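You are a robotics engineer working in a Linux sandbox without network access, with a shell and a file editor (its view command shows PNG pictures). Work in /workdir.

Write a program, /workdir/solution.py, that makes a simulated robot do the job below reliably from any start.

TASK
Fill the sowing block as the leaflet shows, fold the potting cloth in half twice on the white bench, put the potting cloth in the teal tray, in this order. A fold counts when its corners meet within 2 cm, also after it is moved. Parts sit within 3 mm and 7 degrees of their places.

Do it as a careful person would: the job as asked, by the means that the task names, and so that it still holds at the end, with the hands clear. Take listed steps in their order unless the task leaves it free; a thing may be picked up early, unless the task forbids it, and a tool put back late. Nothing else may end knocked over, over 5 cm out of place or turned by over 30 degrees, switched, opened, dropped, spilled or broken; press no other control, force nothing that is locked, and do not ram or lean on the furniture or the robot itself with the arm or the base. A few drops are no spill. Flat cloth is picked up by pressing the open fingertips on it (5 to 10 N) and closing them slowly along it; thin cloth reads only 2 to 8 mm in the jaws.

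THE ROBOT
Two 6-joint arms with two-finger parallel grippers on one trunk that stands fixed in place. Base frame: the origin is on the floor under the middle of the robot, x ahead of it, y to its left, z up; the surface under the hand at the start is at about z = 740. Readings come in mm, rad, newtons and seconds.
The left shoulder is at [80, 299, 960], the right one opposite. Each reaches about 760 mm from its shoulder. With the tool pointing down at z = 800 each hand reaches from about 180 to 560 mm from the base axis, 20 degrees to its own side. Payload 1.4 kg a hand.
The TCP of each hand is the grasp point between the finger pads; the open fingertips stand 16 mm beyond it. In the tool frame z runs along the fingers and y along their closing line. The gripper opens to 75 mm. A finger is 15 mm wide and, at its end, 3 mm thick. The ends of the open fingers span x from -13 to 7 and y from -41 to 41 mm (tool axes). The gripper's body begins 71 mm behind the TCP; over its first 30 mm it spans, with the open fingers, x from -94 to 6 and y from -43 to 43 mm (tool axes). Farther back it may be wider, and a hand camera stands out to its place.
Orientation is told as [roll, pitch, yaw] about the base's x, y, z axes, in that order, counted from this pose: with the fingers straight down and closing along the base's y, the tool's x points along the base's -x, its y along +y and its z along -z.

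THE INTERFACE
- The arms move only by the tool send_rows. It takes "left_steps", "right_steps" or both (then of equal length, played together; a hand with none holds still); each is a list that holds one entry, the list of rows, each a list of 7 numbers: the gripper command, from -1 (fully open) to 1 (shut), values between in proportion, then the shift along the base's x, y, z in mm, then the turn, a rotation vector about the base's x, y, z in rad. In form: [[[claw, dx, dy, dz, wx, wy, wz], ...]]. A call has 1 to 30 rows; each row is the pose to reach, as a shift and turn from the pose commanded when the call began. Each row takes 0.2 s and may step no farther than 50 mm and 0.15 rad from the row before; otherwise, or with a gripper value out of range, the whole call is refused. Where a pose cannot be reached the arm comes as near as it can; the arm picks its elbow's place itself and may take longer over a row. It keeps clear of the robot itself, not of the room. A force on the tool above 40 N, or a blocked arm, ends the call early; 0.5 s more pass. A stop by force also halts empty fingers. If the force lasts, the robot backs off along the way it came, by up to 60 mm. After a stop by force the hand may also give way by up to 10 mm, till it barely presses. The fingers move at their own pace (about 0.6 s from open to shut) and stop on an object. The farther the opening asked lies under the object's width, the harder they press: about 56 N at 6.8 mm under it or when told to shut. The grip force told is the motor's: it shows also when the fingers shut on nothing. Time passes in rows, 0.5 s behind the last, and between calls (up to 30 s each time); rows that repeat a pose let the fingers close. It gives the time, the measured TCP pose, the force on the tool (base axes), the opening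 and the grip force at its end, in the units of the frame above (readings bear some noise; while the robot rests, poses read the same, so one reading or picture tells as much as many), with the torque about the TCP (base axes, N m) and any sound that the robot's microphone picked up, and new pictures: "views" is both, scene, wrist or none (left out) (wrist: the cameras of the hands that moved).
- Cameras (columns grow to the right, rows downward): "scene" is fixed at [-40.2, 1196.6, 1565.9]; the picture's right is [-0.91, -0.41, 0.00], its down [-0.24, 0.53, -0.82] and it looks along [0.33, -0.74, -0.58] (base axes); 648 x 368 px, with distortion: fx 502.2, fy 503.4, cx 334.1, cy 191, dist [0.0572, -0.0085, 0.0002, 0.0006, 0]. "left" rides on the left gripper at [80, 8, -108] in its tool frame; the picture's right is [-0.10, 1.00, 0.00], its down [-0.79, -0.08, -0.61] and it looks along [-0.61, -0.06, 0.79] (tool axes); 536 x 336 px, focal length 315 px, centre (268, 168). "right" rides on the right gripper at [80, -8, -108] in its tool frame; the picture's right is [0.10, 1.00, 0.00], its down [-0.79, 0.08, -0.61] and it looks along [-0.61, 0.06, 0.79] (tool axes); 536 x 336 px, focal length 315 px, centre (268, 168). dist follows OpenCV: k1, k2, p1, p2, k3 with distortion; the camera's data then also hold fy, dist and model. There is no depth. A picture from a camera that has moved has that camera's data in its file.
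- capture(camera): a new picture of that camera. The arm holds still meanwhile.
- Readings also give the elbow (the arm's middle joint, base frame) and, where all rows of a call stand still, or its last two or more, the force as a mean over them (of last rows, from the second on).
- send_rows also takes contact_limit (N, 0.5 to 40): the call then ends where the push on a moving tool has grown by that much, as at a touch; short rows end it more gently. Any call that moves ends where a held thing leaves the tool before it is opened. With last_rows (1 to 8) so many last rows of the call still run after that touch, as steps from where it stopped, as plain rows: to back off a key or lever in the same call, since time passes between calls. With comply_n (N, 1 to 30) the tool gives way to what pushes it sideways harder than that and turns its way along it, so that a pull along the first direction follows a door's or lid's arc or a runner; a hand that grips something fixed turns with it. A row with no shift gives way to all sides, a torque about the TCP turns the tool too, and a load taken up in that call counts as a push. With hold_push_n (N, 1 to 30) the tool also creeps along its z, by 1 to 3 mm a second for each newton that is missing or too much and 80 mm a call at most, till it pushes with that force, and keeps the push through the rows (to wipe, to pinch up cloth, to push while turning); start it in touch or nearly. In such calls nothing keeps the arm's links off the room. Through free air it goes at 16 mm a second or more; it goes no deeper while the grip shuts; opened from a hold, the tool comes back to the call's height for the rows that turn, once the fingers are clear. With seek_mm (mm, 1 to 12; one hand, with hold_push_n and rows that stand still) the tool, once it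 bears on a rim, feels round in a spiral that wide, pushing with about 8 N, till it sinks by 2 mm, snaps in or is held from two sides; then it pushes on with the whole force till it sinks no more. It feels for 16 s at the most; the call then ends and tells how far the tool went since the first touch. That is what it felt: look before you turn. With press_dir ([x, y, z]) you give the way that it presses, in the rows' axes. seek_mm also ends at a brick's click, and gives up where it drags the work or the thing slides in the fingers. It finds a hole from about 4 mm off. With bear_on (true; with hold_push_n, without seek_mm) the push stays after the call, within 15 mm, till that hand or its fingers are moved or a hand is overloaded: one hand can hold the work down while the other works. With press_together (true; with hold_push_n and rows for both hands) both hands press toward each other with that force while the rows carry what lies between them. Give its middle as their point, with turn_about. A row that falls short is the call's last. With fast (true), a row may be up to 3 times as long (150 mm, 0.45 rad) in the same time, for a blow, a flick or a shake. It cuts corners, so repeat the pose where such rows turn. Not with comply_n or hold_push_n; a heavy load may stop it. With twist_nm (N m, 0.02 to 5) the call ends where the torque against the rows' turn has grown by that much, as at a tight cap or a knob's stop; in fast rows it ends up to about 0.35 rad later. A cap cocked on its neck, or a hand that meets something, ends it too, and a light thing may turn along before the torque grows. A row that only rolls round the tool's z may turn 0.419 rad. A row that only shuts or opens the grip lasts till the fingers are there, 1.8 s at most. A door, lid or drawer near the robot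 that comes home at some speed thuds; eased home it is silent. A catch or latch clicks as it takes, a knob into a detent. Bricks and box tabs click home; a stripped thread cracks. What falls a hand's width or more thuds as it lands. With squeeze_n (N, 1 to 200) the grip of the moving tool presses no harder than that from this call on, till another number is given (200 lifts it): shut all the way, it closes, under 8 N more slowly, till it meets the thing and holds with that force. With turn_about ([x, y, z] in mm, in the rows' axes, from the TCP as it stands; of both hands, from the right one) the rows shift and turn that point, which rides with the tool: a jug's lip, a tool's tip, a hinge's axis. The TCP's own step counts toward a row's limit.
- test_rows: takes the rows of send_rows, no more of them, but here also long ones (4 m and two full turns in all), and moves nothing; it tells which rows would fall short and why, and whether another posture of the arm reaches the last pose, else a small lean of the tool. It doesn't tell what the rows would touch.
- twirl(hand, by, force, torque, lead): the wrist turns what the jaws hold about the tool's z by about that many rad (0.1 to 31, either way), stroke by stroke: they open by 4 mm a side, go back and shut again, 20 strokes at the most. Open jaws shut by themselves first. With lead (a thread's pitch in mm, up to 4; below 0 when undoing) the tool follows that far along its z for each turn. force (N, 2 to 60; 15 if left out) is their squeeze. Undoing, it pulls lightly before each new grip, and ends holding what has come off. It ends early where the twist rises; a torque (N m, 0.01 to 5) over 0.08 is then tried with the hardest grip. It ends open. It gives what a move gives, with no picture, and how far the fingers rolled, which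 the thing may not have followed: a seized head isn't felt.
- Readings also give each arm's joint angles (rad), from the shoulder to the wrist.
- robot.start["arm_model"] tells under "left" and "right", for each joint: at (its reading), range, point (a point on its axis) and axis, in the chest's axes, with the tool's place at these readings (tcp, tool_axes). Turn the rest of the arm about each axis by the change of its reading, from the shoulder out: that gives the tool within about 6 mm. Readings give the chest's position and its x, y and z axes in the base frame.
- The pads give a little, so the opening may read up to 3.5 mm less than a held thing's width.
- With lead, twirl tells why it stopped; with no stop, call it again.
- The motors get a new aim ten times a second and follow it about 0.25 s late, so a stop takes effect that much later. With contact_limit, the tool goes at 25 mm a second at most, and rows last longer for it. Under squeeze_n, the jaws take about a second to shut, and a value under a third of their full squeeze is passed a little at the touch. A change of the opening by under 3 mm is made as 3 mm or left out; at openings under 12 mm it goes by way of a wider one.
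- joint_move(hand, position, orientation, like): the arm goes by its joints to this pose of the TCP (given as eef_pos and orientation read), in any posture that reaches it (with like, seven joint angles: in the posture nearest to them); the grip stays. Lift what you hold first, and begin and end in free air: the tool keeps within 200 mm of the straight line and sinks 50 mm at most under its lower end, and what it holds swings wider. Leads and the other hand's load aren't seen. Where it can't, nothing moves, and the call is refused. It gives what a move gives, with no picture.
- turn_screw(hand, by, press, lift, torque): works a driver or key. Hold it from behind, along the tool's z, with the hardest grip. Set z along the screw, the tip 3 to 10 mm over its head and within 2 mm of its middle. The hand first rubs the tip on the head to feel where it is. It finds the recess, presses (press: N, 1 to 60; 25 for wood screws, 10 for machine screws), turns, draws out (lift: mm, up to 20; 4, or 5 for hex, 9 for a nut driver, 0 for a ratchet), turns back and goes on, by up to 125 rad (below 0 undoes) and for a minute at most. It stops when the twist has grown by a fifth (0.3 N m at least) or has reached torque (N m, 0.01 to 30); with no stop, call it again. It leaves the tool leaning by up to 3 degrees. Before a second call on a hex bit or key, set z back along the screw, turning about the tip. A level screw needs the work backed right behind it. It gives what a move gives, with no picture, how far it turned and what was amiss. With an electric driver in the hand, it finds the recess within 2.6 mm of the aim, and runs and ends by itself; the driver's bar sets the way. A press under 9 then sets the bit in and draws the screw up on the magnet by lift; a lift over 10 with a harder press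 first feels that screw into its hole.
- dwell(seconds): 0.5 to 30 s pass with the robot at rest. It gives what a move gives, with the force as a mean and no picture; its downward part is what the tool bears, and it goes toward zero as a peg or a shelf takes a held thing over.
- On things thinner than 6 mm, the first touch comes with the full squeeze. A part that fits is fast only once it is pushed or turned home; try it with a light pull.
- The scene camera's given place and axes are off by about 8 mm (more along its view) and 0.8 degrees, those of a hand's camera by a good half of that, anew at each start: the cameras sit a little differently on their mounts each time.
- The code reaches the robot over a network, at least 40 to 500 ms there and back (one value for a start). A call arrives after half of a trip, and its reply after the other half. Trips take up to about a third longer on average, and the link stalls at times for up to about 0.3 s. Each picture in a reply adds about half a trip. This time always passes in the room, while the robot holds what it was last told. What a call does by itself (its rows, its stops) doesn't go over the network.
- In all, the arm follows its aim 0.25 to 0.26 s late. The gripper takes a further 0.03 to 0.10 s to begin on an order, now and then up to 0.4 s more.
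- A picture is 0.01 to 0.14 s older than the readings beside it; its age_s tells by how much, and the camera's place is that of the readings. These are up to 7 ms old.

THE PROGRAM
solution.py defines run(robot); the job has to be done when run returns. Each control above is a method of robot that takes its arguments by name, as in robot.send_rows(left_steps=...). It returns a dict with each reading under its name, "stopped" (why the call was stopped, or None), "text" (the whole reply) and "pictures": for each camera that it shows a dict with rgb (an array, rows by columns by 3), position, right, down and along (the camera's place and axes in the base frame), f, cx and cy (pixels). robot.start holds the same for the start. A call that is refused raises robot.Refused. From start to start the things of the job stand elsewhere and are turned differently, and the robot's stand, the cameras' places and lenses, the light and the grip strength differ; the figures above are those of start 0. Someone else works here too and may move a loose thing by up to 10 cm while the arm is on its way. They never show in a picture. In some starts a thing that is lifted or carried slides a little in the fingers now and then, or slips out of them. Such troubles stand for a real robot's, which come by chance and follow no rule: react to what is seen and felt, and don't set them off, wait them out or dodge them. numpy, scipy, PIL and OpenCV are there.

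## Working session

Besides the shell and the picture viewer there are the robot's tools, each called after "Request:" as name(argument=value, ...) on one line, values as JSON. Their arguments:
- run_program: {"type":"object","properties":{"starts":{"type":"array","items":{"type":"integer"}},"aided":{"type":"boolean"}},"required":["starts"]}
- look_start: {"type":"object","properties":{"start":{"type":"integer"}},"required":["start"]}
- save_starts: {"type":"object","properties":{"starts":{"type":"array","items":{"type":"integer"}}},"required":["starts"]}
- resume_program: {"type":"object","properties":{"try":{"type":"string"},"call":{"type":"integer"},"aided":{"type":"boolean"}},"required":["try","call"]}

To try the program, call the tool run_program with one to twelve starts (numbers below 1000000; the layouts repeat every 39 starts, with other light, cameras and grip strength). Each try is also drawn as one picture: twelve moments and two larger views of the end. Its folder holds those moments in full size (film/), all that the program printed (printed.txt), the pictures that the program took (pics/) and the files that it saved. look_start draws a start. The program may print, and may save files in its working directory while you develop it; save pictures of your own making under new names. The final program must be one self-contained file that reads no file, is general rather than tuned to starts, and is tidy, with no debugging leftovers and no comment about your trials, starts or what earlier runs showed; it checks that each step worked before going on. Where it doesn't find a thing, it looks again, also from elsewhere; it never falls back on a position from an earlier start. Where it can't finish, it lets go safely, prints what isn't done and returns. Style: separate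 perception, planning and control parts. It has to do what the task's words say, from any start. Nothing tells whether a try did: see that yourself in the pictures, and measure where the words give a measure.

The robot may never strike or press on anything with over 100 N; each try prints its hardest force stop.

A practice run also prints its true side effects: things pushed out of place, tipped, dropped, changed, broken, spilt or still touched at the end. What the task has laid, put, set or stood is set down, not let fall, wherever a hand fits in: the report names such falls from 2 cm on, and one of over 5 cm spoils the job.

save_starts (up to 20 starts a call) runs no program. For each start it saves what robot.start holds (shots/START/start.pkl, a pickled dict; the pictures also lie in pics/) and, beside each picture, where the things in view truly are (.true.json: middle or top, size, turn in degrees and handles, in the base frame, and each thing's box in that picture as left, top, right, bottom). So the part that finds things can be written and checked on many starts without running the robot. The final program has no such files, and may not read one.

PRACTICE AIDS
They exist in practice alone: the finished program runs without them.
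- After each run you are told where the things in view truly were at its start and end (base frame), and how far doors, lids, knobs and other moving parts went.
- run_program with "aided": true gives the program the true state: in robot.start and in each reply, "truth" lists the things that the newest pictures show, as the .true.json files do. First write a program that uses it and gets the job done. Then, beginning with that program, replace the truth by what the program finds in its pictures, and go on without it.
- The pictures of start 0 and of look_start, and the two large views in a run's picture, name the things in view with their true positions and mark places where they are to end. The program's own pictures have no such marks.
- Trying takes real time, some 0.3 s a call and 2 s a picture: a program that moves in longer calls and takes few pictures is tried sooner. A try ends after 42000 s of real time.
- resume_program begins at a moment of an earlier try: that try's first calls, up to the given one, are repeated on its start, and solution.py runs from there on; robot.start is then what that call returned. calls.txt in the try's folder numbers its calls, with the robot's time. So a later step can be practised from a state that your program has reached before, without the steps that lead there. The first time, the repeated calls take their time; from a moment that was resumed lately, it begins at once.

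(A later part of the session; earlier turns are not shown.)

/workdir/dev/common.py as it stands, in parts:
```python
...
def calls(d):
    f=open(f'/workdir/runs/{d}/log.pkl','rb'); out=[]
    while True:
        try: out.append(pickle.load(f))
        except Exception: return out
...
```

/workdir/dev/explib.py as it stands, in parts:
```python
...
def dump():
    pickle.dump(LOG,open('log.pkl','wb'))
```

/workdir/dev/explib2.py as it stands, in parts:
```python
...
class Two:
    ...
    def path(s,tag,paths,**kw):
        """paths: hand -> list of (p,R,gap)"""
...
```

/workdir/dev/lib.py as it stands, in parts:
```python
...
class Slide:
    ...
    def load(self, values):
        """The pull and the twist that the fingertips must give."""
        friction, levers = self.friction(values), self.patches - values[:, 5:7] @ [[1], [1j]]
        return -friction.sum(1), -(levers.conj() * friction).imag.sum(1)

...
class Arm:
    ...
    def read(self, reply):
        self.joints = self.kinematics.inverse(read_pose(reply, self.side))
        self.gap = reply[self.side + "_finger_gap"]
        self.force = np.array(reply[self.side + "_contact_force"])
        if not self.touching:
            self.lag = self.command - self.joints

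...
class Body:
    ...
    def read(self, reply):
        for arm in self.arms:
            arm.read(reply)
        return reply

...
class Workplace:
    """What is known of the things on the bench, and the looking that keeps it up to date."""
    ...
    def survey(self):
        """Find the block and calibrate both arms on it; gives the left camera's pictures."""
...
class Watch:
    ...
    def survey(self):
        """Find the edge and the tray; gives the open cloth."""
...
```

```bash
cd /workdir/dev; grep -n "TROUBLE\|seated\|block again\|found blue\|^\[[0-9 s]*\] block [0-9]" ../runs/130_start379/log.txt | cut -c1-220; ls ../runs/130_start379 | head -20; ls ../runs/130_start379/pics | tail -50 | tr '\n' ' '
```

```text
1:[4 8s] block 0.94 0 stay 0 misses [0.3]
2:[7 13s] block 0.97 0 stay 0 misses [1.  0.8]
3:[10 17s] block 0.9 0 stay 0 misses [1.5 0.8 1.1]
4:[13 22s] block 0.9 0 stay 0 misses [1.4 0.8 1.3 0.5]
5:[16 27s] block 0.91 0 stay 0 misses [1.5 1.  1.5 0.8 1.6]
6:[19 31s] block 0.94 0 stay 0 misses [1.5 1.  1.5 0.9 1.6 0.6]
7:[22 39s] block 0.89 0 stay 0 misses [1.2 1.8 1.8 1.2 1.7 0.8 1.9]
8:[26 50s] block 0.8 0 stay 0 misses [1.2 1.9 1.8 1.3 1.7 0.8 1.9 0.5]
9:[29 54s] block 0.84 0 stay 0 misses [1.2 1.9 1.8 1.3 1.7 0.8 1.9 0.7 0.8]
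10:[32 59s] block 0.85 0 stay 0 misses [1.2 1.9 1.8 1.3 1.7 0.8 1.9 0.8 0.8 0.8]
11:[35 63s] block 0.81 0 stay 0 misses [1.2 1.9 1.8 1.3 1.7 0.8 1.9 1.1 1.  1.1 1.6]
12:[38 67s] block 0.83 0 stay 0 misses [1.2 1.9 1.8 1.3 1.7 0.8 1.9 1.2 1.1 1.2 1.4 1.1]
13:[41 71s] block 0.81 0 stay 0 misses [1.2 1.9 1.8 1.3 1.7 0.8 1.9 1.2 1.1 1.3 1.3 1.  1. ]
14:[44 76s] block 0.87 0 stay 0 misses [1.2 1.9 1.8 1.3 1.7 0.8 1.9 1.2 1.1 1.4 1.2 0.9 0.8 1.4]
15:[60 109s] found blue seed tube [279.35 443.76 741.23] [ 0.01 -0.    1.  ] [(0.19, 273.0, 464.0, 1), (0.18, 293.0, 429.0, 1)] 0.67
194:[360 594s] block again [539.96 324.21 772.18] 0.71 154
195:[369 606s] seated blue seed tube [ 0.14  1.41  0.81 -0.22  0.29 -0.  ] 0.27 0.07
196:[369 606s] seated yellow seed tube [-0.12 -0.11  2.04 -0.31  0.02 -0.  ] 0.27 0.14
197:[369 606s] seated red seed tube [ 0.14 -0.38  1.2   0.45  0.08  0.  ] 0.32 0.17
198:[369 606s] seated purple seed tube [ 0.19  0.74 -0.44 -0.1   0.02  0.  ] 0.04 0.02
199:[369 606s] seated green seed tube [-0.58  0.35  3.55 -0.18  0.02 -0.  ] 0.22 0.08
200:[369 606s] seated dust blower [ 0.12  0.52 -2.36  0.56  0.53  0.  ] 0.23 0.22
201:[369 606s] seated soil tamper [-1.73 -1.89  0.98  0.1  -0.04 -0.  ] 0.29 0.31
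202:[369 606s] seated seedling dibber [-0.19 -0.09  0.03  0.01 -0.02  0.  ] 0.02 0.04
203:[369 606s] seated dropper bottle [-0.06  1.17  1.32 -0.34 -0.17 -0.  ] 0.19 0.21
204:[369 606s] seated leaf brush [-0.11 -2.48  0.62 -0.74 -0.37  0.  ] 0.23 0.23
205:[385 636s] found blue seed tube [586.39 392.64 769.01] [0.01 0.01 1.  ] [(0.27, 608.0, 388.0, 1), (0.22, 601.0, 384.0, 1)] 0.36
214:[400 695s] found blue seed tube [586.52 392.34 768.9 ] [0.01 0.01 1.  ] [(0.27, 607.0, 402.0, 1), (0.35, 623.0, 434.0, 0)] 0.36
223:[415 752s] found blue seed tube [584.61 390.57 769.18] [0.01 0.   1.  ] [(0.27, 607.0, 389.0, 1), (0.22, 601.0, 400.0, 1)] 0.32
232:[431 813s] found blue seed tube [584.3  390.14 769.53] [0.01 0.01 1.  ] [(0.28, 608.0, 389.0, 1), (0.21, 601.0, 401.0, 1)] 0.32
240:[446 874s] TROUBLE the blue seed tube was not found
241:[450 880s] block again [558.2  452.28 764.15] 0.22 578
242:[453 887s] block again [631.58 351.26 758.35] 0.27 496
243:[456 892s] block again [519.3  387.11 765.44] 0.24 513
244:[459 896s] block again [551.67 392.3  770.64] 0.55 431
245:[462 905s] block again [638.   418.13 747.65] 0.18 204
264:    views = self.workplace.check_seated()
265:  File "solution.py", line 2197, in check_seated
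calls.txt
film
film.png
log.pkl
log.txt
m0064_part.jpg
m0068_part.jpg
m0073_held.jpg
m0077_block.jpg
m0077_held.jpg
m0081_block.jpg
m0081_held.jpg
m0094_part.jpg
m0099_part.jpg
m0103_part.jpg
m0108_held.jpg
m0112_block.jpg
m0112_held.jpg
m0116_block.jpg
m0116_held.jpg
434_left.json 434_left.png 437_left.json 437_left.png 440_left.json 440_left.png 443_left.json 443_left.png 446_left.json 446_left.png 450_left.json 450_left.png 453_left.json 453_left.png 456_left.json 456_left.png 459_left.json 459_left.png 462_left.json 462_left.png 466_left.json 466_left.png 469_left.json 469_left.png 473_left.json 473_left.png 476_left.json 476_left.png 479_left.json 479_left.png 483_left.json 483_left.png 486_left.json 486_left.png 489_left.json 489_left.png 492_left.json 492_left.png 495_left.json 495_left.png 499_left.json 499_left.png 502_left.json 502_left.png 505_left.json 505_left.png 509_left.json 509_left.png 512_left.json 512_left.png 
```

```bash
cd /workdir/dev; sed -n 186,194p ../runs/130_start379/log.txt | cut -c1-200; ls ../runs/130_start379/m03[5-6]*; python3 - <<'E'
import cv2,numpy as np
a=[cv2.imread(f'../runs/130_start379/m0{n}_block.jpg') for n in (360,450,453,459)]
print([x.shape for x in a])
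a=[cv2.resize(x,(804,504)) for x in a]
cv2.imwrite('../view/a.png',np.vstack([np.hstack(a[:2]),np.hstack(a[2:])]))
E
sed -n '/^def fit_block/,/^def calibrate/p' ../src/20_see.py; grep -n "def snap" -A22 ../src/20_see.py
```

```text
[345 570s]   block [ 0.14  0.43 -0.19 -0.02 -0.   -0.04] 0.85 133
[349 577s]   held [-2.25 -0.47  1.91  0.01 -0.   -0.  ] 0.62 24.5
[349 577s]   block [-0.29  0.56 -0.19  0.02  0.02  0.1 ] 0.93 67
[349 577s]    settle [0.38 2.15 1.81] [0.42 0.12 0.1 ]
[350 579s]    settle [-0.22  0.61  0.7 ] [-0.07  0.29  0.09]
[351 581s]   down 6 0 [ 2.71 -0.15  7.79] [-0.5  0.   2.3]
[352 582s]   down -3 0.0 [1.34 0.97 1.68] [-1.9  0.5 -0.1]
[356 586s]   refit leaf brush [ 0.29 -2.82  0.16 -0.1   0.27 -0.  ] 0.49 0.67 112
[360 594s] block again [539.96 324.21 772.18] 0.71 154
../runs/130_start379/m0356_part.jpg
../runs/130_start379/m0360_block.jpg
[(336, 536, 3), (336, 536, 3), (336, 536, 3), (336, 536, 3)]
def fit_block(view, usable, guess, shift=25.0, turn=4 * DEG):
    """The block's edge fit from a guess that may be off by so much. Edge-on it has no support, as any line would match."""
    fit = align([(view, usable)], Block.outline, guess, spread_of(shift, turn), (9, 6, 4, 3, 2, 1.5))
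    if unit(apply(np.linalg.inv(fit.pose), view.camera[:3, 3]))[2] < 0.25:
        fit.support = 0.0
    return fit


def find_block(view, usable_at, middle, span, yaws, flips=(0.0,)):
    """The best edge fit of the block around the search's result, which may be a hole's pitch off.

    usable_at gives the usable pixels for a pose of the block, or for an unknown one.
    """
    guess = search_block(view, usable_at(None), middle, span, yaws)
    guesses = [guess @ pose_of([slide, 0, 0], about(2, flip)) for slide in (0, -51, 51) for flip in flips]
    return max((fit_block(view, usable_at(guess), guess) for guess in guesses), key=lambda fit: fit.support * min(fit.count, 200))


class Rig:
    """Where an arm's tool and camera truly are, given its joint readings.

    The errors are a shift and turn of the workspace, which the joints follow only so far, joint offsets, sag under
    the hand's weight, and a shift and turn of the tool. The tool's place reads about true at the workspace's middle.
    """

    USUAL = np.r_[0, 0, 2, np.array([0, -0.5, 0, *[0] * 6, 0.25, 0.25, 0.8, 0.4]) * DEG, 0.7, 0, -1.1, 0, 0, 0]
    SPREAD = np.r_[12, 8, 3, np.array([0.3, 0.5, 1, 1, 0.3, 0.3, 2.8, 1.5, 3, 0.3, 0.4, 0.6, 0.7]) * DEG, [0.8] * 3, [0.25 * DEG] * 3]
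    FOLLOWED = 0.15

    def __init__(self, start, side):
        picture = start["pictures"][side]
        self.kinematics, self.lens = Kinematics(start, side), Lens(picture)
        self.middle = np.array([400, self.kinematics.base[1], 850])
        self.errors = self.USUAL
        self.white = np.full(3, 180.0, np.float32)
        axes = rot(rotvec(np.array([picture["right"], picture["down"], picture["along"]]).T))
        self.mount = np.linalg.inv(read_pose(start, side)) @ pose_of(picture["position"], axes)

    def bend(self, joints, errors):
        kinematics, small = self.kinematics, 1e-3
        move = pose_of(self.middle + small * errors[:3], rot(small * errors[3:6])) @ pose_of(-self.middle)
        follow = (kinematics.inverse(move @ kinematics.forward(joints)) - joints) / small
        follow *= self.FOLLOWED / np.maximum(np.abs(follow).max(-1, keepdims=True), self.FOLLOWED)
        return follow + errors[6:12] + kinematics.levers(joints) * np.r_[0, errors[12:16], 0]

    def tool(self, joints, errors=None):
        errors = self.errors if errors is None else errors
        return self.kinematics.forward(joints + self.bend(joints, errors)) @ pose_of(errors[16:19], rot(errors[19:]))

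    def joints_for(self, tool, rounds=5):
        """The readings at which the tool truly has this pose."""
        joints = true = self.kinematics.inverse(tool @ np.linalg.inv(pose_of(self.errors[16:19], rot(self.errors[19:]))))
        for _ in range(rounds):
            joints = true - self.bend(joints, self.errors)
        return np.where(true[..., 2:3] > self.FOLLOWED, joints, true)

    def fit_mount(self, view):
        """Correct the camera's place on the hand by the fingers' outline; tells whether that was found."""
        points, directions = Hand.outline(view.gap)
        pixels, normals = view.normals(apply(view.tool, points), directions @ view.tool[:3, :3].T)
        grey = cv2.GaussianBlur(view.edges.mean(2), (0, 0), 2)
        slope = np.dstack([cv2.Sobel(grey, -1, 1, 0), cv2.Sobel(grey, -1, 0, 1)])
        shifts = grid_of(*[np.arange(-12, 12.1, 1.5)] * 3)
        across = (sample(slope, view.project(apply(view.tool, points + shifts[:, None]))) * normals).sum(2)
        guess = view.tool @ pose_of(shifts[np.minimum(np.abs(across), 3).sum(1).argmax()])
        fit = align([(view, self.lens.free_of(view.camera, []))], lambda eye: (points, directions), guess,
                    spread_of(8, 0.4 * DEG), (5, 3, 2, 1.5), view.tool)
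        if fit.support > 0.6:
            self.mount = np.linalg.inv(fit.pose) @ view.camera
            view.place()
        return fit.support > 0.6


def read_pose(reply, side):
    axes = Rotation.from_euler("xyz", reply[side + "_orientation"]).as_matrix() @ about(1, np.pi)
    return pose_of(reply[side + "_eef_pos"], axes)


class Sighting:
    """The block's pose as one camera saw it, with the means to weigh a miss against it.

    Sightings with the same stay number saw the block at the same place.
    """

    def __init__(self, view, fit, stay):
        self.rig, self.joints, self.support, self.stay = view.rig, view.joints, fit.support, stay
        self.seen = np.linalg.inv(view.tool) @ fit.pose
        lever = fit.pose[:3, 3] - apply(view.tool, [0, 0, -170])
        play = np.block([[np.eye(3), np.cross(np.eye(3), lever).T], [np.zeros((3, 3)), np.eye(3)]])
        play = play * np.r_[[0.5] * 3, [0.12 * DEG] * 3]
        self.whiten = np.linalg.inv(np.linalg.cholesky(fit.covariance + play @ play.T))


def calibrate(sightings):
123:def snap(view, usable, outline, pose, shifts):
124-    """Of the shifted poses, the one whose outline lies on the strongest edges, and that strength from 0 to 1."""
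125-    points, directions = outline(apply(np.linalg.inv(pose), view.camera[:3, 3]))
126-    normals = view.normals(apply(pose, points), directions @ pose[:3, :3].T)[1]
127-    pixels = view.project(apply(pose, points) + shifts[:, None])
128-    step = np.linalg.norm(sample(view.edges, pixels + 0.8 * normals) - sample(view.edges, pixels - 0.8 * normals), axis=2)
129-    seen = sample(usable, pixels)
130-    strengths = (seen * step / (step + 0.9)).sum(1) / (seen.sum(1) + 0.2 * len(points))
131-    return shifted(pose, shifts[strengths.argmax()]), strengths.max()
132-
133-
134-def align(sights, outline, pose, information, reaches, prior=None):
135-    """Move a thing's pose till its outline lies on the edges in the pictures.
136-
137-    sights are pairs of a view and a mask of its usable pixels; information tells how firmly the pose is tied to
138-    the prior. The support is the share of the visible outline that ends on an edge.
139-    """
140-    prior = pose if prior is None else prior
141-    hessian, support, count = information, 0.0, 0
142-    for reach in reaches:
143-        found = []
144-        for view, usable in sights:
145-            points, directions = outline(apply(np.linalg.inv(pose), view.camera[:3, 3]))
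```

View /workdir/view/a.png

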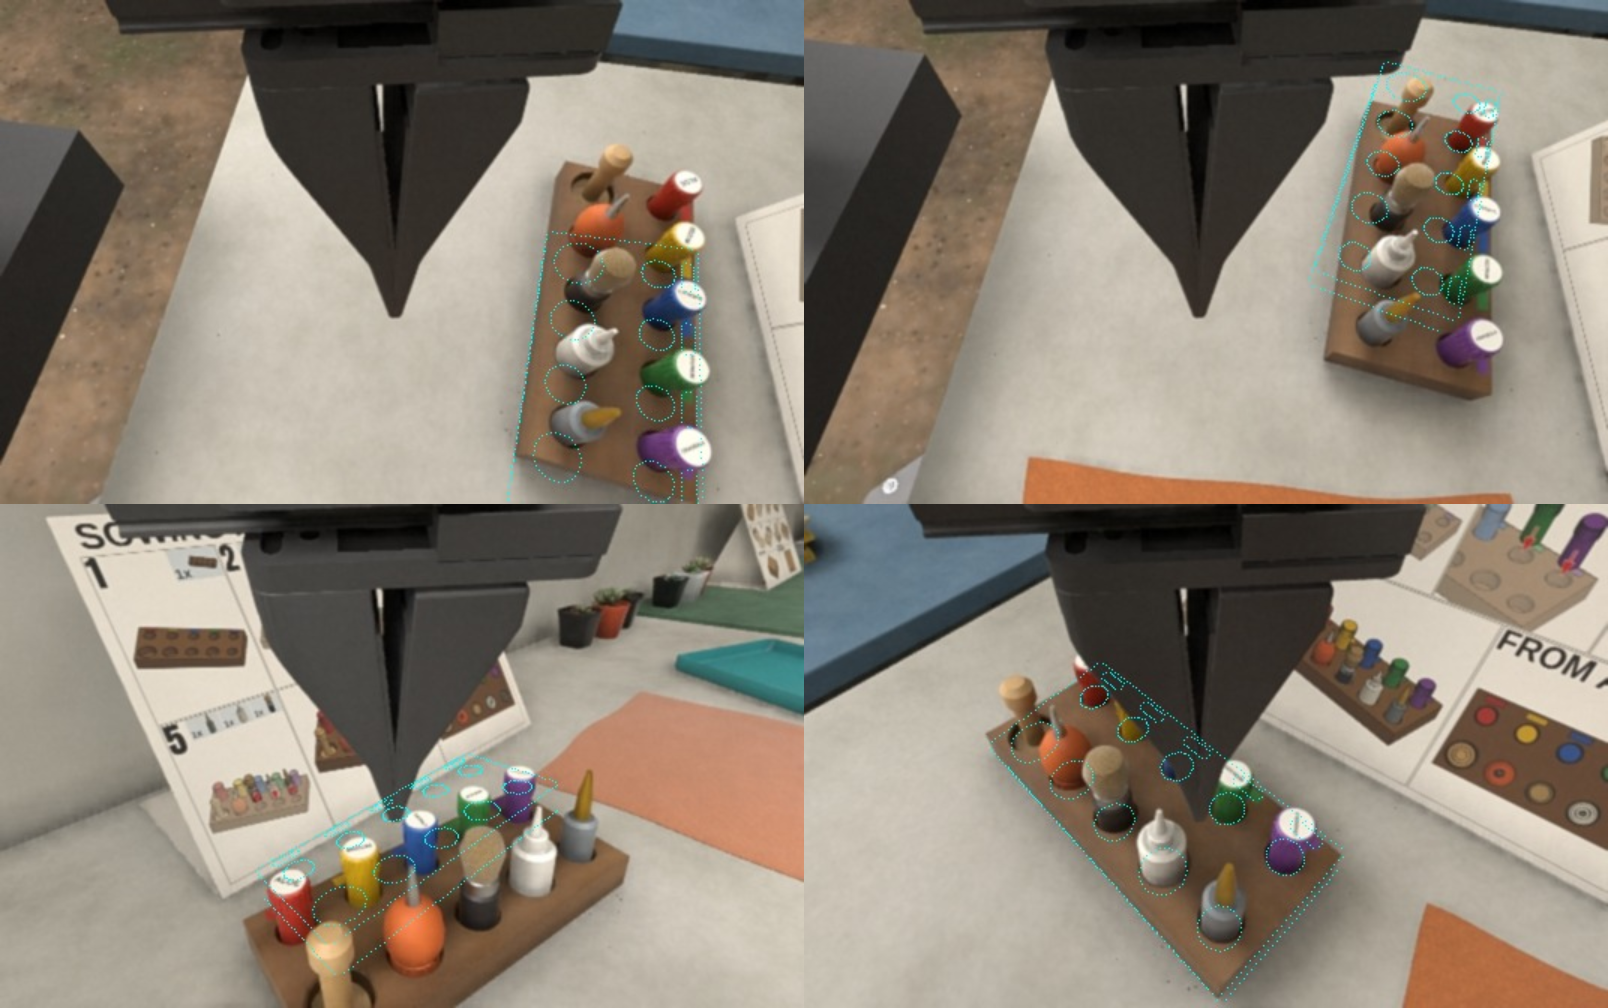

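```bash
cd /workdir/dev; cat mkres.py | head -40; sed -n '/^def search_block/,/^def fit_block/p' ../src/20_see.py; cat ../src/25_seeparts.py; grep -h "block again" ../runs/1[12]?_*/log.txt ../runs/130_*/log.txt | awk '{print $(NF-1)}' | sort -n | awk '{a[NR]=$1} END{print NR, a[1],a[int(NR*.05)],a[int(NR*.1)],a[int(NR*.25)],a[int(NR*.5)],a[NR]}'
```

```text
"""mkres.py 084_69: dev/resdata.py with resume(robot) -> recorder, workplace"""
import sys,pickle,os,numpy as np
run,n=sys.argv[1].split('_'); d=f'/workdir/runs/{run}_start{n}'; c=pickle.load(open(d+'/cal.pkl','rb'))
st=c.get('start') or pickle.load(open(f'/workdir/shots/{n}/start.pkl','rb'))
def plain(x):
    if isinstance(x,dict): return {k:plain(v) for k,v in x.items() if k not in('rgb','text','truth')}
    if isinstance(x,(list,tuple)): return [plain(v) for v in x]
    return x.tolist() if hasattr(x,'tolist') else x
open('/workdir/dev/resdata.py','w').write('START='+repr(plain(st))+'\nCAL='+repr(plain({k:c[k] for k in('block','rigs')}))+'''
def begin(robot):
    robot=Recorder(robot); st=dict(START); r=robot.dwell(seconds=.5); st.update({k:v for k,v in r.items() if k!='pictures'})
    for p in st['pictures'].values(): p['rgb']=np.full((336,536,3),128,np.uint8)
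    robot.start=START; W=Workplace(robot); W.block=np.array(CAL['block']); W.number=None
    for a in W.body.arms:
        a.rig.errors,a.rig.mount=map(np.array,CAL['rigs'][a.side]); a.read(r); a.take_stock(); a.opening=a.gap
    return robot,W
''')
def search_block(view, usable, middle, span, yaws):
    """The likeliest level pose of the block's pattern of wood and holes, within span of middle."""
    cell = 4.0
    wood = soft(view.red, 0.15, 0.3) * soft(-view.blue, 0.15, 0.3) * soft(view.light, 0.12, 0.2) * soft(view.light, 0.8, 0.6)
    around_light = cv2.morphologyEx(view.light, cv2.MORPH_CLOSE, np.ones((41, 41), np.uint8))
    evidence = np.dstack([2 * wood - 1, soft(view.light / around_light, 0.85, 0.55) * 2]) * usable[..., None]
    offsets = np.arange(-(span + 160) // cell, (span + 160) // cell + 1) * cell
    spots = grid_of(middle[0] + offsets, middle[1] + offsets, [Block.TOP]).reshape(len(offsets), -1, 3)
    woods, darks = cv2.split(sample(evidence, view.project(spots)))
    stencil = grid_of(np.arange(-38, 39) * cell, np.arange(-38, 39) * cell, [0])
    inside = (np.abs(spots[..., :2] - middle[:2]) <= span).all(-1)
    toward = -view.camera[:3, 2]
    best = (-np.inf, None)
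    for yaw in yaws:
        local = stencil @ about(2, yaw)
        rim = (np.linalg.norm(local[:, None] - Block.HOLES, axis=2) - Block.BORES).min(1)
        edge = (np.abs(local[:, :2]) - Block.HALF).max(1)
        zones = [(edge < -2) & (rim > 2), (edge > 4) & (edge < 14) & (stencil @ toward < 0), rim < -2]
        top, around, holes = ((zone / zone.sum()).reshape(77, 77).astype(np.float32) for zone in zones)
        score = np.where(inside, cv2.filter2D(woods, -1, top - 0.5 * around) + cv2.filter2D(darks, -1, holes - top), -9)
        if score.max() > best[0]:
            best = (score.max(), pose_of(spots[np.unravel_index(score.argmax(), score.shape)], about(2, yaw)))
    return best[1]


def fit_block(view, usable, guess, shift=25.0, turn=4 * DEG):


# ======================================================================================================
# Perception: the parts
# ======================================================================================================

# Logarithms of red to green, of blue to green and of the brightness, each relative to the bench.
COLOURS = {
    "red": (0.95, -0.08, -0.65), "yellow": (0.2, -1.1, -0.33), "blue": (-0.41, 0.52, -0.5), "green": (-0.48, -0.42, -0.75),
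    "purple": (0.4, 0.58, -0.8), "rubber": (0.64, -0.5, -0.5), "steel": (0.03, -0.02, -0.35), "beech": (0.18, -0.28, -0.2),
    "grey": (-0.03, 0.03, -0.55), "brass": (0.25, -0.93, -0.6), "milky": (0.01, 0.0, -0.2), "black": (0.02, 0.02, -1.25),
    "bristle": (0.14, -0.23, -0.35),
}


def likeness(view, material):
    """How well each pixel's colour fits a material, from 0 to 1; saturation may differ more than hue."""
    red, blue, light = COLOURS[material]
    strength = np.hypot(red, blue)
    along = ((view.red - red) * red + (view.blue - blue) * blue) / strength / (0.06 + 0.25 * strength)
    across = ((view.red - red) * blue - (view.blue - blue) * red) / strength / (0.06 + 0.1 * strength)
    return np.exp(-0.5 * (along**2 + across**2 + ((np.log(view.light) - light) / 0.45)**2)).astype(np.float32)


def part_scores(sights, part, poses):
    """For each pose, how well the part's colours and sides would match the pictures, from 0 to 1."""
    feet, axes = poses[:, None, :3, 3], poses[:, None, :3, 2]
    heights, radii = part.bands[:, :1], part.bands[:, 1:]
    total, weight = np.zeros(len(poses)), np.zeros(len(poses))
    for view, usable in sights:
        near = np.flatnonzero(sample(cv2.dilate(usable, np.ones((41, 41))), view.project((feet + axes * 35)[:, 0])))
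        centres, ray = feet[near] + axes[near] * heights, view.camera[:3, 3] - feet[near] - axes[near] * 35
        side = unit(np.cross(axes[near], ray))
        front = np.cross(side, axes[near])
        faces = np.stack([view.project(centres + radii * (0.83 * front + way * side)) for way in (0.55, -0.55)])
        rims = np.stack([view.project(centres + radii * way * side) for way in (1, -1)])
        materials = np.array(part.band_materials)
        colour = np.zeros(faces.shape[:-1])
        for material in set(part.band_materials):
            colour[..., materials == material] = sample(likeness(view, material), faces[:, :, materials == material])
        across = unit(rims[0] - rims[1])
        products = np.stack([across[..., 0]**2, 2 * across[..., 0] * across[..., 1], across[..., 1]**2], -1)
        edge = soft(np.sqrt(np.maximum((sample(view.tensor, rims) * products).sum(-1), 0)), 0.05, 0.4)
        face_seen, rim_seen = sample(usable, faces), sample(usable, rims)
        colour = (colour * face_seen).sum((0, 2)) / (face_seen.sum((0, 2)) + 1)
        edges = (edge * rim_seen).sum(2) / (rim_seen.sum(2) + 0.5)
        share = face_seen.mean((0, 2)) * soft(np.linalg.norm(ray[:, 0], axis=1), 900, 400)
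        total[near] += share * np.sqrt(colour * np.sqrt(edges.prod(0)))
        weight[near] += share
    return total / (weight + 0.25)


def peaks(poses, scores, count, apart=15):
    """The best poses that lie apart from each other."""
    scores, best = scores.copy(), []
    middles = apply(poses, [0, 0, 35])
    for _ in range(count):
        k = scores.argmax()
        best.append(poses[k])
        scores[np.linalg.norm(middles - middles[k], axis=1) < apart] = -1
    return best


def level_shifts(span, step):
    offsets = np.arange(-span, span + 0.1, step)
    return grid_of(offsets, offsets, [0])


def fit_part(sights, part, guess, information, sunk=0.0):
    """Align a part from a guessed pose; gives the fit and a rating of it from 0 to 1."""
    fit = align(sights, lambda eye: part.outline(eye, sunk), guess, information, (4, 3, 2, 1.5))
    return fit, float(np.sqrt(fit.support * part_scores(sights, part, fit.pose[None])[0]))


def search_part(sights, part, poses, information, count):
    """So many fits, with their ratings, that start from the likeliest of the poses."""
    scores = np.concatenate([part_scores(sights, part, poses[k:k + 20000]) for k in range(0, len(poses), 20000)])
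    fits = []
    for peak in peaks(poses, scores, count, 25):
        guesses = shifted(peak, level_shifts(3, 1.5))
        fits.append(fit_part(sights, part, guesses[part_scores(sights, part, guesses).argmax()], information))
    return fits


def shown_share(view, usable, part, pose):
    points = part.outline(apply(np.linalg.inv(pose), view.camera[:3, 3]))[0]
    return (sample(usable, view.project(apply(pose, points))) > 0.99).mean()


def fit_held(view, usable, part, gripped, doubtful):
    """The part's pose in the tool frame, where it may have slid from the pose it was gripped in.

    A swing toward the camera hardly shows, so it is only considered if nothing else fits or that pose is doubtful.
    """
    axes, sights = view.tool[:3, :3], [(view, usable)]

    def snapped(swing, span, step):
        offsets = np.arange(-span, span + 0.1, step)
        guess = view.tool @ pose_of([0, 0, 0], about(1, swing)) @ gripped
        return snap(view, usable, part.outline, guess, grid_of(offsets, [-0.4, 0, 0.4], offsets) @ axes.T)

    def aligned(guess, swing):
        return align(sights, part.outline, guess, spread_of([0.7, 0.5, 0.7], [0.4 * DEG, swing, 0.4 * DEG], axes), (2, 1.5))

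    fit = aligned(snapped(0, 5, 0.4)[0], 0.1 * DEG)
    say('  held',twist_between(gripped,np.linalg.inv(view.tool)@fit.pose)/[1,1,1,DEG,DEG,DEG],round(fit.support,2),view.gap)  # DEV
    if fit.support < (0.75 if doubtful else 0.47):
        guess = max((snapped(swing, 16, 0.8) for swing in np.arange(-30, 31, 5) * DEG), key=lambda found: found[1])[0]
        slid = aligned(snap(view, usable, part.outline, guess, level_shifts(0.9, 0.3)[:, [0, 2, 1]] @ axes.T)[0], 3 * DEG)
        say('  slid?',twist_between(gripped,np.linalg.inv(view.tool)@slid.pose)/[1,1,1,DEG,DEG,DEG],round(slid.support,2),'SLID'*int(slid.support>max(fit.support+.2,.66)))  # DEV
        if slid.support > max(fit.support + 0.2, 0.66):
            fit = slid
    mark(view,'held',part.outline,fit.pose)  # DEV
    return np.linalg.inv(view.tool) @ fit.pose if fit.support > 0.45 else gripped
113 0.08 0.18 0.24 0.61 0.83 0.99
```

```bash
cd /workdir/dev; cat devhead.py | head -70; cat y1.py; sed -n '/^class View/,/^def snap/p' ../src/20_see.py
```

```text
import pickle, time, traceback
_TXT=open('log.txt','w'); _CLOCK=[0,0]; LIMIT=[1300]
def say(*a): print(f'[{_CLOCK[0]} {_CLOCK[1]:.0f}s]',*a,file=_TXT,flush=True)
np.set_printoptions(precision=2,suppress=True,linewidth=200)
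class Recorder:
    def __init__(s,robot):
        s.robot=robot; s.start=robot.start; s.Refused=robot.Refused; s.f=open('log.pkl','wb'); pickle.dump(('start',{},robot.start),s.f); s.T={}; s.note(robot.start)
    def note(s,r):
        for t in r.get('truth',[]): s.T.setdefault(t['name'],{}).update(t)
    def __getattr__(s,n):
        def call(**k):
            r=getattr(s.robot,n)(**k); pickle.dump((n,k,r),s.f); s.f.flush(); _CLOCK[0]+=1; _CLOCK[1]=r.get('time_s',_CLOCK[1]); s.note(r); s.last=r
            if _CLOCK[1]>LIMIT[0]: LIMIT[0]=1e9; raise TimeoutError('dev limit')
            if r.get('stopped') or (n=='send_rows' and 'out of reach' in r['text']): say('STOP',r['stopped'] or [l[:5]+l[l.find('(row'):] for l in r['text'].split(chr(10)) if 'out of reach' in l])
            return r
        return call
def mark(view,tag,outline=None,pose=None,usable=None,pts=()):
    im=(view.edges**2-8).clip(0,255)
    if usable is not None: im[usable<.5]=im[usable<.5]*[1,.75,1]+[20,0,20]
    im=im.clip(0,255).astype(np.uint8)
    if outline is not None: pts=apply(pose,outline(apply(np.linalg.inv(pose),view.camera[:3,3]))[0])
    for u in (view.project(np.array(pts))+.5 if len(pts) else ()):
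        if 0<=u[0]<im.shape[1] and 0<=u[1]<im.shape[0]: im[int(u[1]),int(u[0])]=(0,255,255)
    cv2.imwrite(f'm{_CLOCK[0]:04d}_{tag}.jpg',np.ascontiguousarray(im[::-1,::-1,::-1]),[1,92])
SHOT=lambda tag:None
MODE=['H']
ints=lambda a:' '.join('%d'%round(v) if v==v else '-' for v in np.ravel(a))
_run=run
def run(robot):
    global SHOT
    LIMIT[0]=3500; robot=Recorder(robot); T=robot.T; box=[]; init=Folding.__init__
    def keep(s,w): init(s,w); box.append(s)
    Folding.__init__=keep
    def shot(tag):
        F=box[0]; W=F.workplace; n=_CLOCK[0]
        if tag=='start': pickle.dump(dict(start=robot.start,block=W.block,rigs={a.side:(a.rig.errors,a.rig.mount) for a in W.body.arms}),open('cal.pkl','wb'))
        if 'potting cloth' not in T: return say('SHOT-',tag,n,'g',W.left.gap,W.right.gap)
        if tag in('setback','fold','patted'): robot.capture(camera='scene')
        t=T['potting cloth']; C=np.array(t['own_corners'])
        say('SHOT',tag,n,' '.join('%d,%d,%d'%tuple(c-[0,0,740]) for c in C),'top',int(t['top_z']-740),'g',W.left.gap,W.right.gap)
        if tag in('start','slid','fold','tray'):
            c=F.cloth; D=apply(np.linalg.inv(c.frame),C)[:,:2]; kind={Cloth.OPEN:'O',Cloth.STRIP:'S',Cloth.PACKET:'P'}[c.outline]
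            d=lambda i,j:np.linalg.norm(C[i]-C[j]); sp=0 if kind=='O' else max(d(0,3),d(1,2)) if kind=='S' else max(d(i,j) for i in range(4) for j in range(4))
            say('RESULT',kind,tag,round(sp),'at',ints(place_of(c.frame)/[1,1,DEG]),'|',' '.join('%d,%d'%tuple(np.round(p)) for p in D)); say('OFFS',kind,' | '.join(map(ints,c.offsets.reshape(4,5))))
    SHOT=shot; _run(robot); say('END')
class View:
    """A picture of a hand camera, with colours told relative to the bench's white.

    load and other are the hulls of what the hand holds, in the tool frame, and of the other arm.
    """

    def __init__(self, picture, rig, joints, gap, load=(), other=()):
        self.rig, self.lens, self.joints, self.gap, self.load, self.other = rig, rig.lens, joints, gap, load, other
        rgb = picture["rgb"].astype(np.float32)
        self.edges = cv2.GaussianBlur(np.sqrt(rgb + 8), (0, 0), 0.7)
        right, down = (cv2.Sobel(self.edges, -1, *order, scale=1 / 8) for order in ((1, 0), (0, 1)))
        self.tensor = cv2.GaussianBlur(np.dstack([(right * right).sum(2), (right * down).sum(2), (down * down).sum(2)]), (0, 0), 1.2)
        self.place()
        smooth = cv2.GaussianBlur(rgb, (0, 0), 0.8) + 6
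        relative = smooth / self.bench_white(smooth)
        self.light = relative.mean(2)
        self.red = np.log(relative[..., 0] / relative[..., 1])
        self.blue = np.log(relative[..., 2] / relative[..., 1])

    def place(self, pitch=0.0):
        """Take the camera's pose from the rig's present calibration, with the wrist pitched by so much more."""
        self.tool = self.rig.tool(self.joints + pitch * np.eye(6)[3])
        self.camera = self.tool @ self.rig.mount
        pixels = grid_of(*map(np.arange, self.lens.shape))[:, ::-1]
        beyond = np.abs(self.on_plane(pixels, TRUNK_MIDDLE[2] + TRUNK_HALF[2]) - TRUNK_MIDDLE) - TRUNK_HALF
        past_trunk = (beyond[:, :2].max(1) > 8) | (self.camera[0, 3] > 250) | (self.camera[2, 3] < 860)
        self.free = self.lens.free_of(self.rig.mount, Hand.hulls(self.gap)) * past_trunk.reshape(self.lens.shape)

    def bench_white(self, rgb):
        pixels = grid_of(np.arange(0, self.lens.shape[1], 4), np.arange(0, self.lens.shape[0], 4))
        colours, spots = sample(rgb, pixels), self.on_plane(pixels, BENCH)
        plain = ((sample(self.free, pixels) > 0.5) & (colours.max(1) < 1.35 * colours.min(1)) & (colours[:, 1] > 100)
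                 & (np.abs(spots[:, 0] - 450) < 300) & (np.abs(spots[:, 1]) < 650))
        if plain.sum() > 150:
            self.rig.white = np.median(colours[plain], 0)
        return self.rig.white

    def project(self, points):
        return self.lens.project(self.camera, points)

    def on_plane(self, pixels, height):
        rays = np.concatenate([(pixels - self.lens.centre) / self.lens.focal, np.ones_like(pixels[..., :1])], -1)
        rays = rays @ self.camera[:3, :3].T
        return self.camera[:3, 3] + rays * (height - self.camera[2, 3]) / np.minimum(rays[..., 2:], -1e-3)

    def free_of(self, hulls, margin=2):
        return self.free * self.lens.free_of(self.camera, hulls, margin)

    def normals(self, points, directions):
        """Pixels of points on an edge, and the edge's normals in the picture."""
        pixels = self.project(points)
        along = unit(self.project(points + directions * 0.5) - pixels)
        return pixels, along[..., ::-1] * [1, -1]

    def find_edges(self, pixels, normals, reach):
        """Offset and weight of the strongest colour edge within reach along each normal."""
        steps = np.arange(-reach - 0.5, reach + 0.51, 0.25)
        profile = sample(self.edges, pixels[:, None] + steps[:, None] * normals[:, None])
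        slope, steps = np.linalg.norm(profile[:, 4:] - profile[:, :-4], axis=2), steps[2:-2]
        peak, strength = slope.argmax(1), slope.max(1)
        crest = np.maximum(slope - 0.8 * strength[:, None], 0) * (np.abs(steps - steps[peak, None]) < 1.1)
        offsets = (crest * steps).sum(1) / (crest.sum(1) + 1e-9)
        return offsets, np.minimum(strength / 1.2, 1) * (peak > 0) * (peak < len(steps) - 1)


@dataclass
class Fit:
    pose: np.ndarray
    covariance: np.ndarray
    support: float
    count: int


def spread_of(shift, turn, axes=np.eye(3)):
    """Information matrix of a pose known to these standard deviations along and about the axes."""
    scaled = np.kron(np.eye(2), axes) / np.r_[np.broadcast_to(shift, 3), np.broadcast_to(turn, 3)]
    return scaled @ scaled.T


def snap(view, usable, outline, pose, shifts):
```

```bash
cd /workdir/dev; for f in ../runs/1[0-3]?_*/log.txt; do n=$(grep -c "block again" $f); if [ $n -gt 0 ]; then echo -n "$(basename $(dirname $f) | sed s/start//)$([ -f $(dirname $f)/log.pkl ] && echo + )$([ -f $(dirname $f)/cal.pkl ] && echo c ):"; grep "block again" $f | awk '{printf "%s/%s ", $(NF-1),$NF}'; fi; done; echo; df -h /workdir | tail -1; cat common.py; grep -n "def look" -A12 ../src/60_control.py
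```

```text
100_145+c:0.75/173 100_156+c:0.85/514 0.25/182 0.64/176 0.85/124 100_157+c:0.83/161 100_162+c:0.55/192 0.84/276 100_165+c:0.75/136 100_171+c:0.73/200 100_174+c:0.97/168 100_176+c:0.92/184 100_177+c:0.95/150 100_180+c:0.85/229 100_182+c:0.66/218 0.9/167 100_183+c:0.79/161 117_273+:0.88/553 0.86/554 0.89/558 0.88/560 0.87/561 0.87/554 0.88/557 0.87/555 0.87/553 0.87/560 0.89/557 0.87/554 117_274+c:0.75/212 117_278+c:0.88/146 117_279+c:0.91/438 0.75/160 117_280+c:0.15/209 0.81/203 117_282+c:0.74/136 117_283+c:0.82/126 117_287+c:0.94/308 0.9/177 117_288+c:0.82/204 117_291+c:0.85/178 117_293+c:0.83/213 117_301+c:0.6/209 0.85/123 119_314+c:0.88/126 119_315+c:0.49/204 0.83/142 119_316+c:0.92/157 119_320+c:0.75/204 119_323+c:0.21/235 0.81/180 119_324+:0.93/420 0.9/432 0.92/436 0.91/479 0.89/484 0.89/476 0.92/500 0.9/445 0.9/471 0.91/512 119_325+c:0.51/61 0.79/188 119_328+c:0.86/137 119_329+c:0.73/171 119_331+c:0.84/146 119_333+c:0.93/183 119_334+c:0.17/179 0.08/122 0.9/119 120_335+c:0.2/161 0.81/248 120_336+c:0.45/244 0.8/172 120_337+c:0.84/218 120_338+c:0.96/215 0.98/184 120_339+c:0.88/164 120_341+c:0.39/181 0.7/218 120_343+c:0.75/269 120_344+c:0.91/166 120_345+c:0.54/214 0.93/194 120_346+c:0.75/167 120_347+c:0.12/197 0.22/170 0.87/129 120_348+c:0.55/254 0.87/158 129_349+c:0.61/189 0.85/142 129_350+c:0.59/199 0.9/123 129_351+c:0.39/160 0.54/123 0.9/124 129_352+c:0.97/309 0.97/179 129_353+c:0.93/156 129_354+c:0.9/161 129_355+c:0.87/223 129_356+c:0.99/147 129_357+c:0.72/174 129_358+c:0.25/236 0.71/170 129_359+c:0.83/144 129_381+c:0.86/141 130_351+c:0.8/177 130_364+c:0.53/202 0.22/120 0.94/134 130_366+c:0.71/213 130_368+c:0.53/220 0.82/142 130_372+c:0.66/164 0.77/193 130_375+c:0.73/164 130_377+c:0.8/184 130_379+:0.71/154 0.22/578 0.27/496 0.24/513 0.55/431 0.18/204 130_383+c:0.81/184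 130_390+c:0.42/73 0.9/180 130_395+c:0.85/144 130_396+c:0.83/182 
/dev/vda        252G   21G   61G  26% /
import pickle, json, numpy as np, cv2
def load(s):
    return pickle.load(open(f'/workdir/shots/{s}/start.pkl','rb'))
def truth(s):
    T={}
    for c in ('scene','left','right'):
        for t in json.load(open(f'/workdir/shots/{s}/pics/000_{c}.true.json'))['things']:
            T.setdefault(t['name'],t)
    return T
def save(name,rgb):
    cv2.imwrite('/workdir/view/'+name, cv2.cvtColor(np.ascontiguousarray(rgb),cv2.COLOR_RGB2BGR))
def grid(ims,n):
    h=max(i.shape[0] for i in ims); w=max(i.shape[1] for i in ims)
    out=np.zeros((h*((len(ims)+n-1)//n),w*n,3),np.uint8)
    for k,i in enumerate(ims):
        out[(k//n)*h:(k//n)*h+i.shape[0],(k%n)*w:(k%n)*w+i.shape[1]]=i
    return out
def label(im,t):
    im=np.ascontiguousarray(im).copy()
    cv2.putText(im,str(t),(4,16),cv2.FONT_HERSHEY_SIMPLEX,0.55,(255,255,0),2)
    return im
from scipy.spatial.transform import Rotation as Rot
def up(i,k): return cv2.resize(np.ascontiguousarray(i),None,fx=k,fy=k,interpolation=cv2.INTER_CUBIC)
def rlog(d): return pickle.load(open(f'/workdir/runs/{d}/log.pkl','rb'))
def calls(d):
    f=open(f'/workdir/runs/{d}/log.pkl','rb'); out=[]
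    while True:
        try: out.append(pickle.load(f))
        except Exception: return out
def scatter(x,y,c=None,xl=None,yl=None,title='',size=260,step=None):
    x,y=np.asarray(x,float),np.asarray(y,float); xl=xl or (x.min(),x.max()); yl=yl or (y.min(),y.max()); im=np.full((size,size,3),255,np.uint8)
    f=lambda a,b:(int((a-xl[0])/(xl[1]-xl[0])*size),int(size-(b-yl[0])/(yl[1]-yl[0])*size))
    if step:
        for a in np.arange(np.ceil(xl[0]/step)*step,xl[1],step): cv2.line(im,f(a,yl[0]),f(a,yl[1]),(225,)*3 if a else (120,)*3)
        for a in np.arange(np.ceil(yl[0]/step)*step,yl[1],step): cv2.line(im,f(xl[0],a),f(xl[1],a),(225,)*3 if a else (120,)*3)
    c=np.zeros(len(x)) if c is None else (np.asarray(c,float)-np.min(c))/(np.ptp(c)+1e-9)
    for a,b,k in zip(x,y,c): cv2.circle(im,f(a,b),2,(int(255*k),0,int(255*(1-k))),-1)
    cv2.rectangle(im,(0,0),(size-1,size-1),(0,0,0)); cv2.putText(im,title,(4,14),0,.45,(0,0,0)); return im
166:    def look(self, arm):
167-        """A picture taken at rest."""
168-        for _ in range(3):
169-            before = arm.pose
170-            self.read(self.robot.dwell(seconds=0.5))
171-            if np.abs(twist_between(before, arm.pose) * [1, 1, 1, 150, 150, 150]).max() < 1.0:
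172-                break
173-        other = [centre + radius * grid_of(*[[-1, 1]] * 3) for centre, radius in zip(*self.other(arm).balls)]
174-        return View(self.robot.capture(camera=arm.side)["pictures"][arm.side], arm.rig, arm.joints, arm.gap, arm.load, other)
```

```bash
cd /workdir/dev; sed -n '/^class Arm/,/^class Body/p' ../src/60_control.py; sed -n '/^class Block/,/^class Outline/p' ../src/10_things.py | head -60; grep -n "def seat_of" -A5 ../src/*.py; grep -n "^PARTS" -A14 ../src/12_parts.py | cut -c1-170; grep -n "def levelled" -A4 ../src/*.py
```

```text
class Arm:
    """One arm's readings and commands. The command leads the wanted joints by the lag that friction causes.

    The load is a list of hulls in the tool frame.
    """

    FRICTION = np.array([1.5, 4.0, 2.0, 0.7, 1.0, 1.2]) / 1000
    STIFFNESS = np.array([80.0, 80.0, 80.0, 12.0, 12.0, 12.0]) * 1000

    def __init__(self, start, side):
        self.side, self.rig = side, Rig(start, side)
        self.kinematics = self.rig.kinematics
        self.touching = True
        self.read(start)
        self.take_stock()
        self.opening, self.load = self.gap, []

    def read(self, reply):
        self.joints = self.kinematics.inverse(read_pose(reply, self.side))
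        self.gap = reply[self.side + "_finger_gap"]
        self.force = np.array(reply[self.side + "_contact_force"])
        if not self.touching:
            self.lag = self.command - self.joints

    def take_stock(self):
        """Go on from where the arm stands, as the robot does after a call that ended early."""
        self.command, self.lag, self.drift = self.joints, np.zeros(6), np.zeros(6)

    @property
    def pose(self):
        return self.rig.tool(self.joints)

    @property
    def balls(self):
        return arm_balls(self.kinematics, self.joints)

    @property
    def wanted(self):
        return self.command - self.lag

    @property
    def goal(self):
        return self.rig.tool(self.wanted)

    def bearing(self, joints, force):
        """How far the soft joints must be led past their values for the fingertips to press down with a force."""
        def height(values):
            return apply(self.kinematics.forward(values), Hand.TIP * UP)[..., 2]

        return force * (height(joints)[..., None] - height(joints[..., None, :] + 1e-4 * np.eye(6))) / 1e-4 / self.STIFFNESS

    def rows(self, commands, gaps):
        origin = self.kinematics.forward(self.command)
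        return [[float(np.clip(1 - 2 * gap / Hand.OPEN, -1, 1)), *map(float, twist_between(origin, pose))]
                for pose, gap in zip(self.kinematics.forward(commands), gaps)]


class Body:
class Block:
    """The sowing block. Its frame lies in the middle of its top, with y toward the colour marks."""

    HALF = np.array([128.0, 58.0])
    HEIGHT = 28.0
    TOP = BENCH + HEIGHT
    CHAMFER = 1.2
    HOLE_DEPTH = 18.0
    HOLES = np.array([[x, y, 0.0] for y in (30, -30) for x in (-102, -51, 0, 51, 102)])
    BORES = np.array([24, 24, 24, 24, 24, 38, 32, 28, 31, 26]) / 2
    CORNERS = np.c_[HALF * [[-1, -1], [1, -1], [1, 1], [-1, 1]], np.zeros(4)]

    @classmethod
    def outline(cls, eye):
        """The edges seen from a point: points and directions."""
        pieces = []
        for a, b in zip(cls.CORNERS, np.roll(cls.CORNERS, -1, 0)):
            pieces.append(line_points(a, b, 4))
            if (eye - a) @ np.cross(b - a, UP) > 0:
                pieces.append(line_points(a - cls.HEIGHT * UP, b - cls.HEIGHT * UP, 4))
        for hole in cls.HOLES[:5]:
            mark = hole + [[-12, 16.5, 0.2], [12, 16.5, 0.2], [12, 25, 0.2], [-12, 25, 0.2]]
            pieces += [line_points(a, b, 3) for a, b in zip(mark, np.roll(mark, -1, 0))]
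        turns = about(2, np.arange(32) * np.pi / 16)
        for hole, bore in zip(cls.HOLES, cls.BORES):
            inner = hole + turns[..., 0] * bore - cls.CHAMFER * UP
            covered = ((eye - inner) * turns[..., 0]).sum(1) > (eye - inner)[:, 2]
            pieces.append((np.where(covered[:, None], hole + turns[..., 0] * (bore + cls.CHAMFER), inner), turns[..., 1]))
        return joined(pieces)

    @classmethod
    def mouths(cls):
        """A ring of points around each hole."""
        return cls.HOLES[:, None] + (cls.BORES + 2 * cls.CHAMFER)[:, None, None] * about(2, np.arange(12) * np.pi / 6)[..., 0]

    @classmethod
    def hull(cls):
        return np.r_[cls.CORNERS, cls.CORNERS - cls.HEIGHT * UP]

    @classmethod
    def distance(cls, points):
        """Distance from points in the block's frame to its body."""
        return box_distance(points + cls.HEIGHT / 2 * UP, np.r_[cls.HALF, cls.HEIGHT / 2])


class Outline:
../src/44_grasps.py:99:def seat_of(block, part):
../src/44_grasps.py-100-    return block @ pose_of(Block.HOLES[part.hole] - Block.HOLE_DEPTH * UP)
../src/44_grasps.py-101-
../src/44_grasps.py-102-
../src/44_grasps.py-103-def centred(held, height):
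../src/44_grasps.py-104-    """A part's pose in the tool frame once the jaws have pushed its axis into their middle plane."""
77:PARTS = [
78-    seed_tube("blue", 2), seed_tube("yellow", 1), seed_tube("red", 0), seed_tube("purple", 4), seed_tube("green", 3),
79-    Part("dust blower", 6, 43, [(0, 14, "rubber"), (1, 15, "rubber"), (23, 15.2, "rubber"), (28, 17.1, "rubber"),
80-                                (37, 18, "rubber"), (46, 16.8, "rubber"), (55.4, 11.6, "rubber"), (60, 4.6, "steel"),
81-                                (85, 1.4, "steel")]),
82-    Part("soil tamper", 5, 60, [(0, 17.3, "beech"), (0.8, 18, "beech"), (8.3, 18, "beech"), (12, 8, "beech"),
83-                                (47, 8, "beech"), (54, 11.5, "beech"), (65, 11.5, "beech"), (71, 7.5, "beech")]),
84-    Part("seedling dibber", 9, 43, [(0, 11, "grey"), (1.4, 12.1, "grey"), (47, 12.1, "grey"), (50.5, 9, "grey"),
85-                                    (50.6, 6, "brass"), (70, 5, "brass"), (88, 2.2, "brass")]),
86-    Part("dropper bottle", 8, 41, [(0, 12.5, "milky"), (1.8, 14.6, "milky"), (43, 14.6, "milky"), (47, 10, "milky"),
87-                                   (47.1, 8, "milky"), (57, 8, "milky"), (57.1, 4, "milky"), (79.5, 1.6, "milky")]),
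88-    Part("leaf brush", 7, 41, [(0, 12, "black"), (1, 13, "black"), (39, 13, "black"), (42, 11, "steel"),
89-                               (52, 11, "bristle"), (70, 14, "bristle"), (80, 11, "bristle"), (83, 5, "bristle")]),
90-]
../src/20_see.py:172:def levelled(block):
../src/20_see.py-173-    return pose_of([*block[:2, 3], Block.TOP], about(2, heading(block[:3, 0])))
../src/20_see.py-174-
../src/20_see.py-175-
../src/20_see.py-176-def search_block(view, usable, middle, span, yaws):
```

```bash
cd /workdir/dev; cat > v1.py <<'E'
"""dataset of block-again views with a full block"""
import glob,re,os,sys; from common import *; os.chdir('/tmp'); sys.path.insert(0,'/workdir/dev'); from lib import *
out=[]
for f in sorted(glob.glob('/workdir/runs/1[0-3]?_*/log.txt')):
    d=os.path.dirname(f); t=open(f).read()
    if 'block again' not in t or not os.path.exists(d+'/log.pkl'): continue
    C=calls(os.path.basename(d))
    if os.path.exists(d+'/cal.pkl'): c=pickle.load(open(d+'/cal.pkl','rb')); cal=c['rigs']['left']; B=c['block']
    elif '379' in d:
        class R:
            start=C[0][2]; i=0; Refused=ValueError
            def __getattr__(s,n):
                def call(**k): R.i+=1; assert C[R.i][0]==n; return C[R.i][2]
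                return call
        W=Workplace(R()); W.survey(); cal=W.left.rig.errors,W.left.rig.mount; B=W.block
    else: continue
    last=t.rindex('] put ')
    for m in re.finditer(r'\[(\d+) \d+s\] block again \[.*\] ([\d.]+) (\d+)',t[last:]):
        n=int(m[1]); assert C[n][0]=='capture'
        st={k:v for k,v in C[0][2].items()}
        out.append(dict(run=os.path.basename(d),n=n,start=st,pic=C[n][2]['pictures']['left'],rep={k:v for k,v in C[n-1][2].items() if k!='pictures'},cal=cal,block=B,sup=float(m[2])))
pickle.dump(out,open('/tmp/again.pkl','wb')); print(len(out))
E
python3 v1.py
```

```text
103
```

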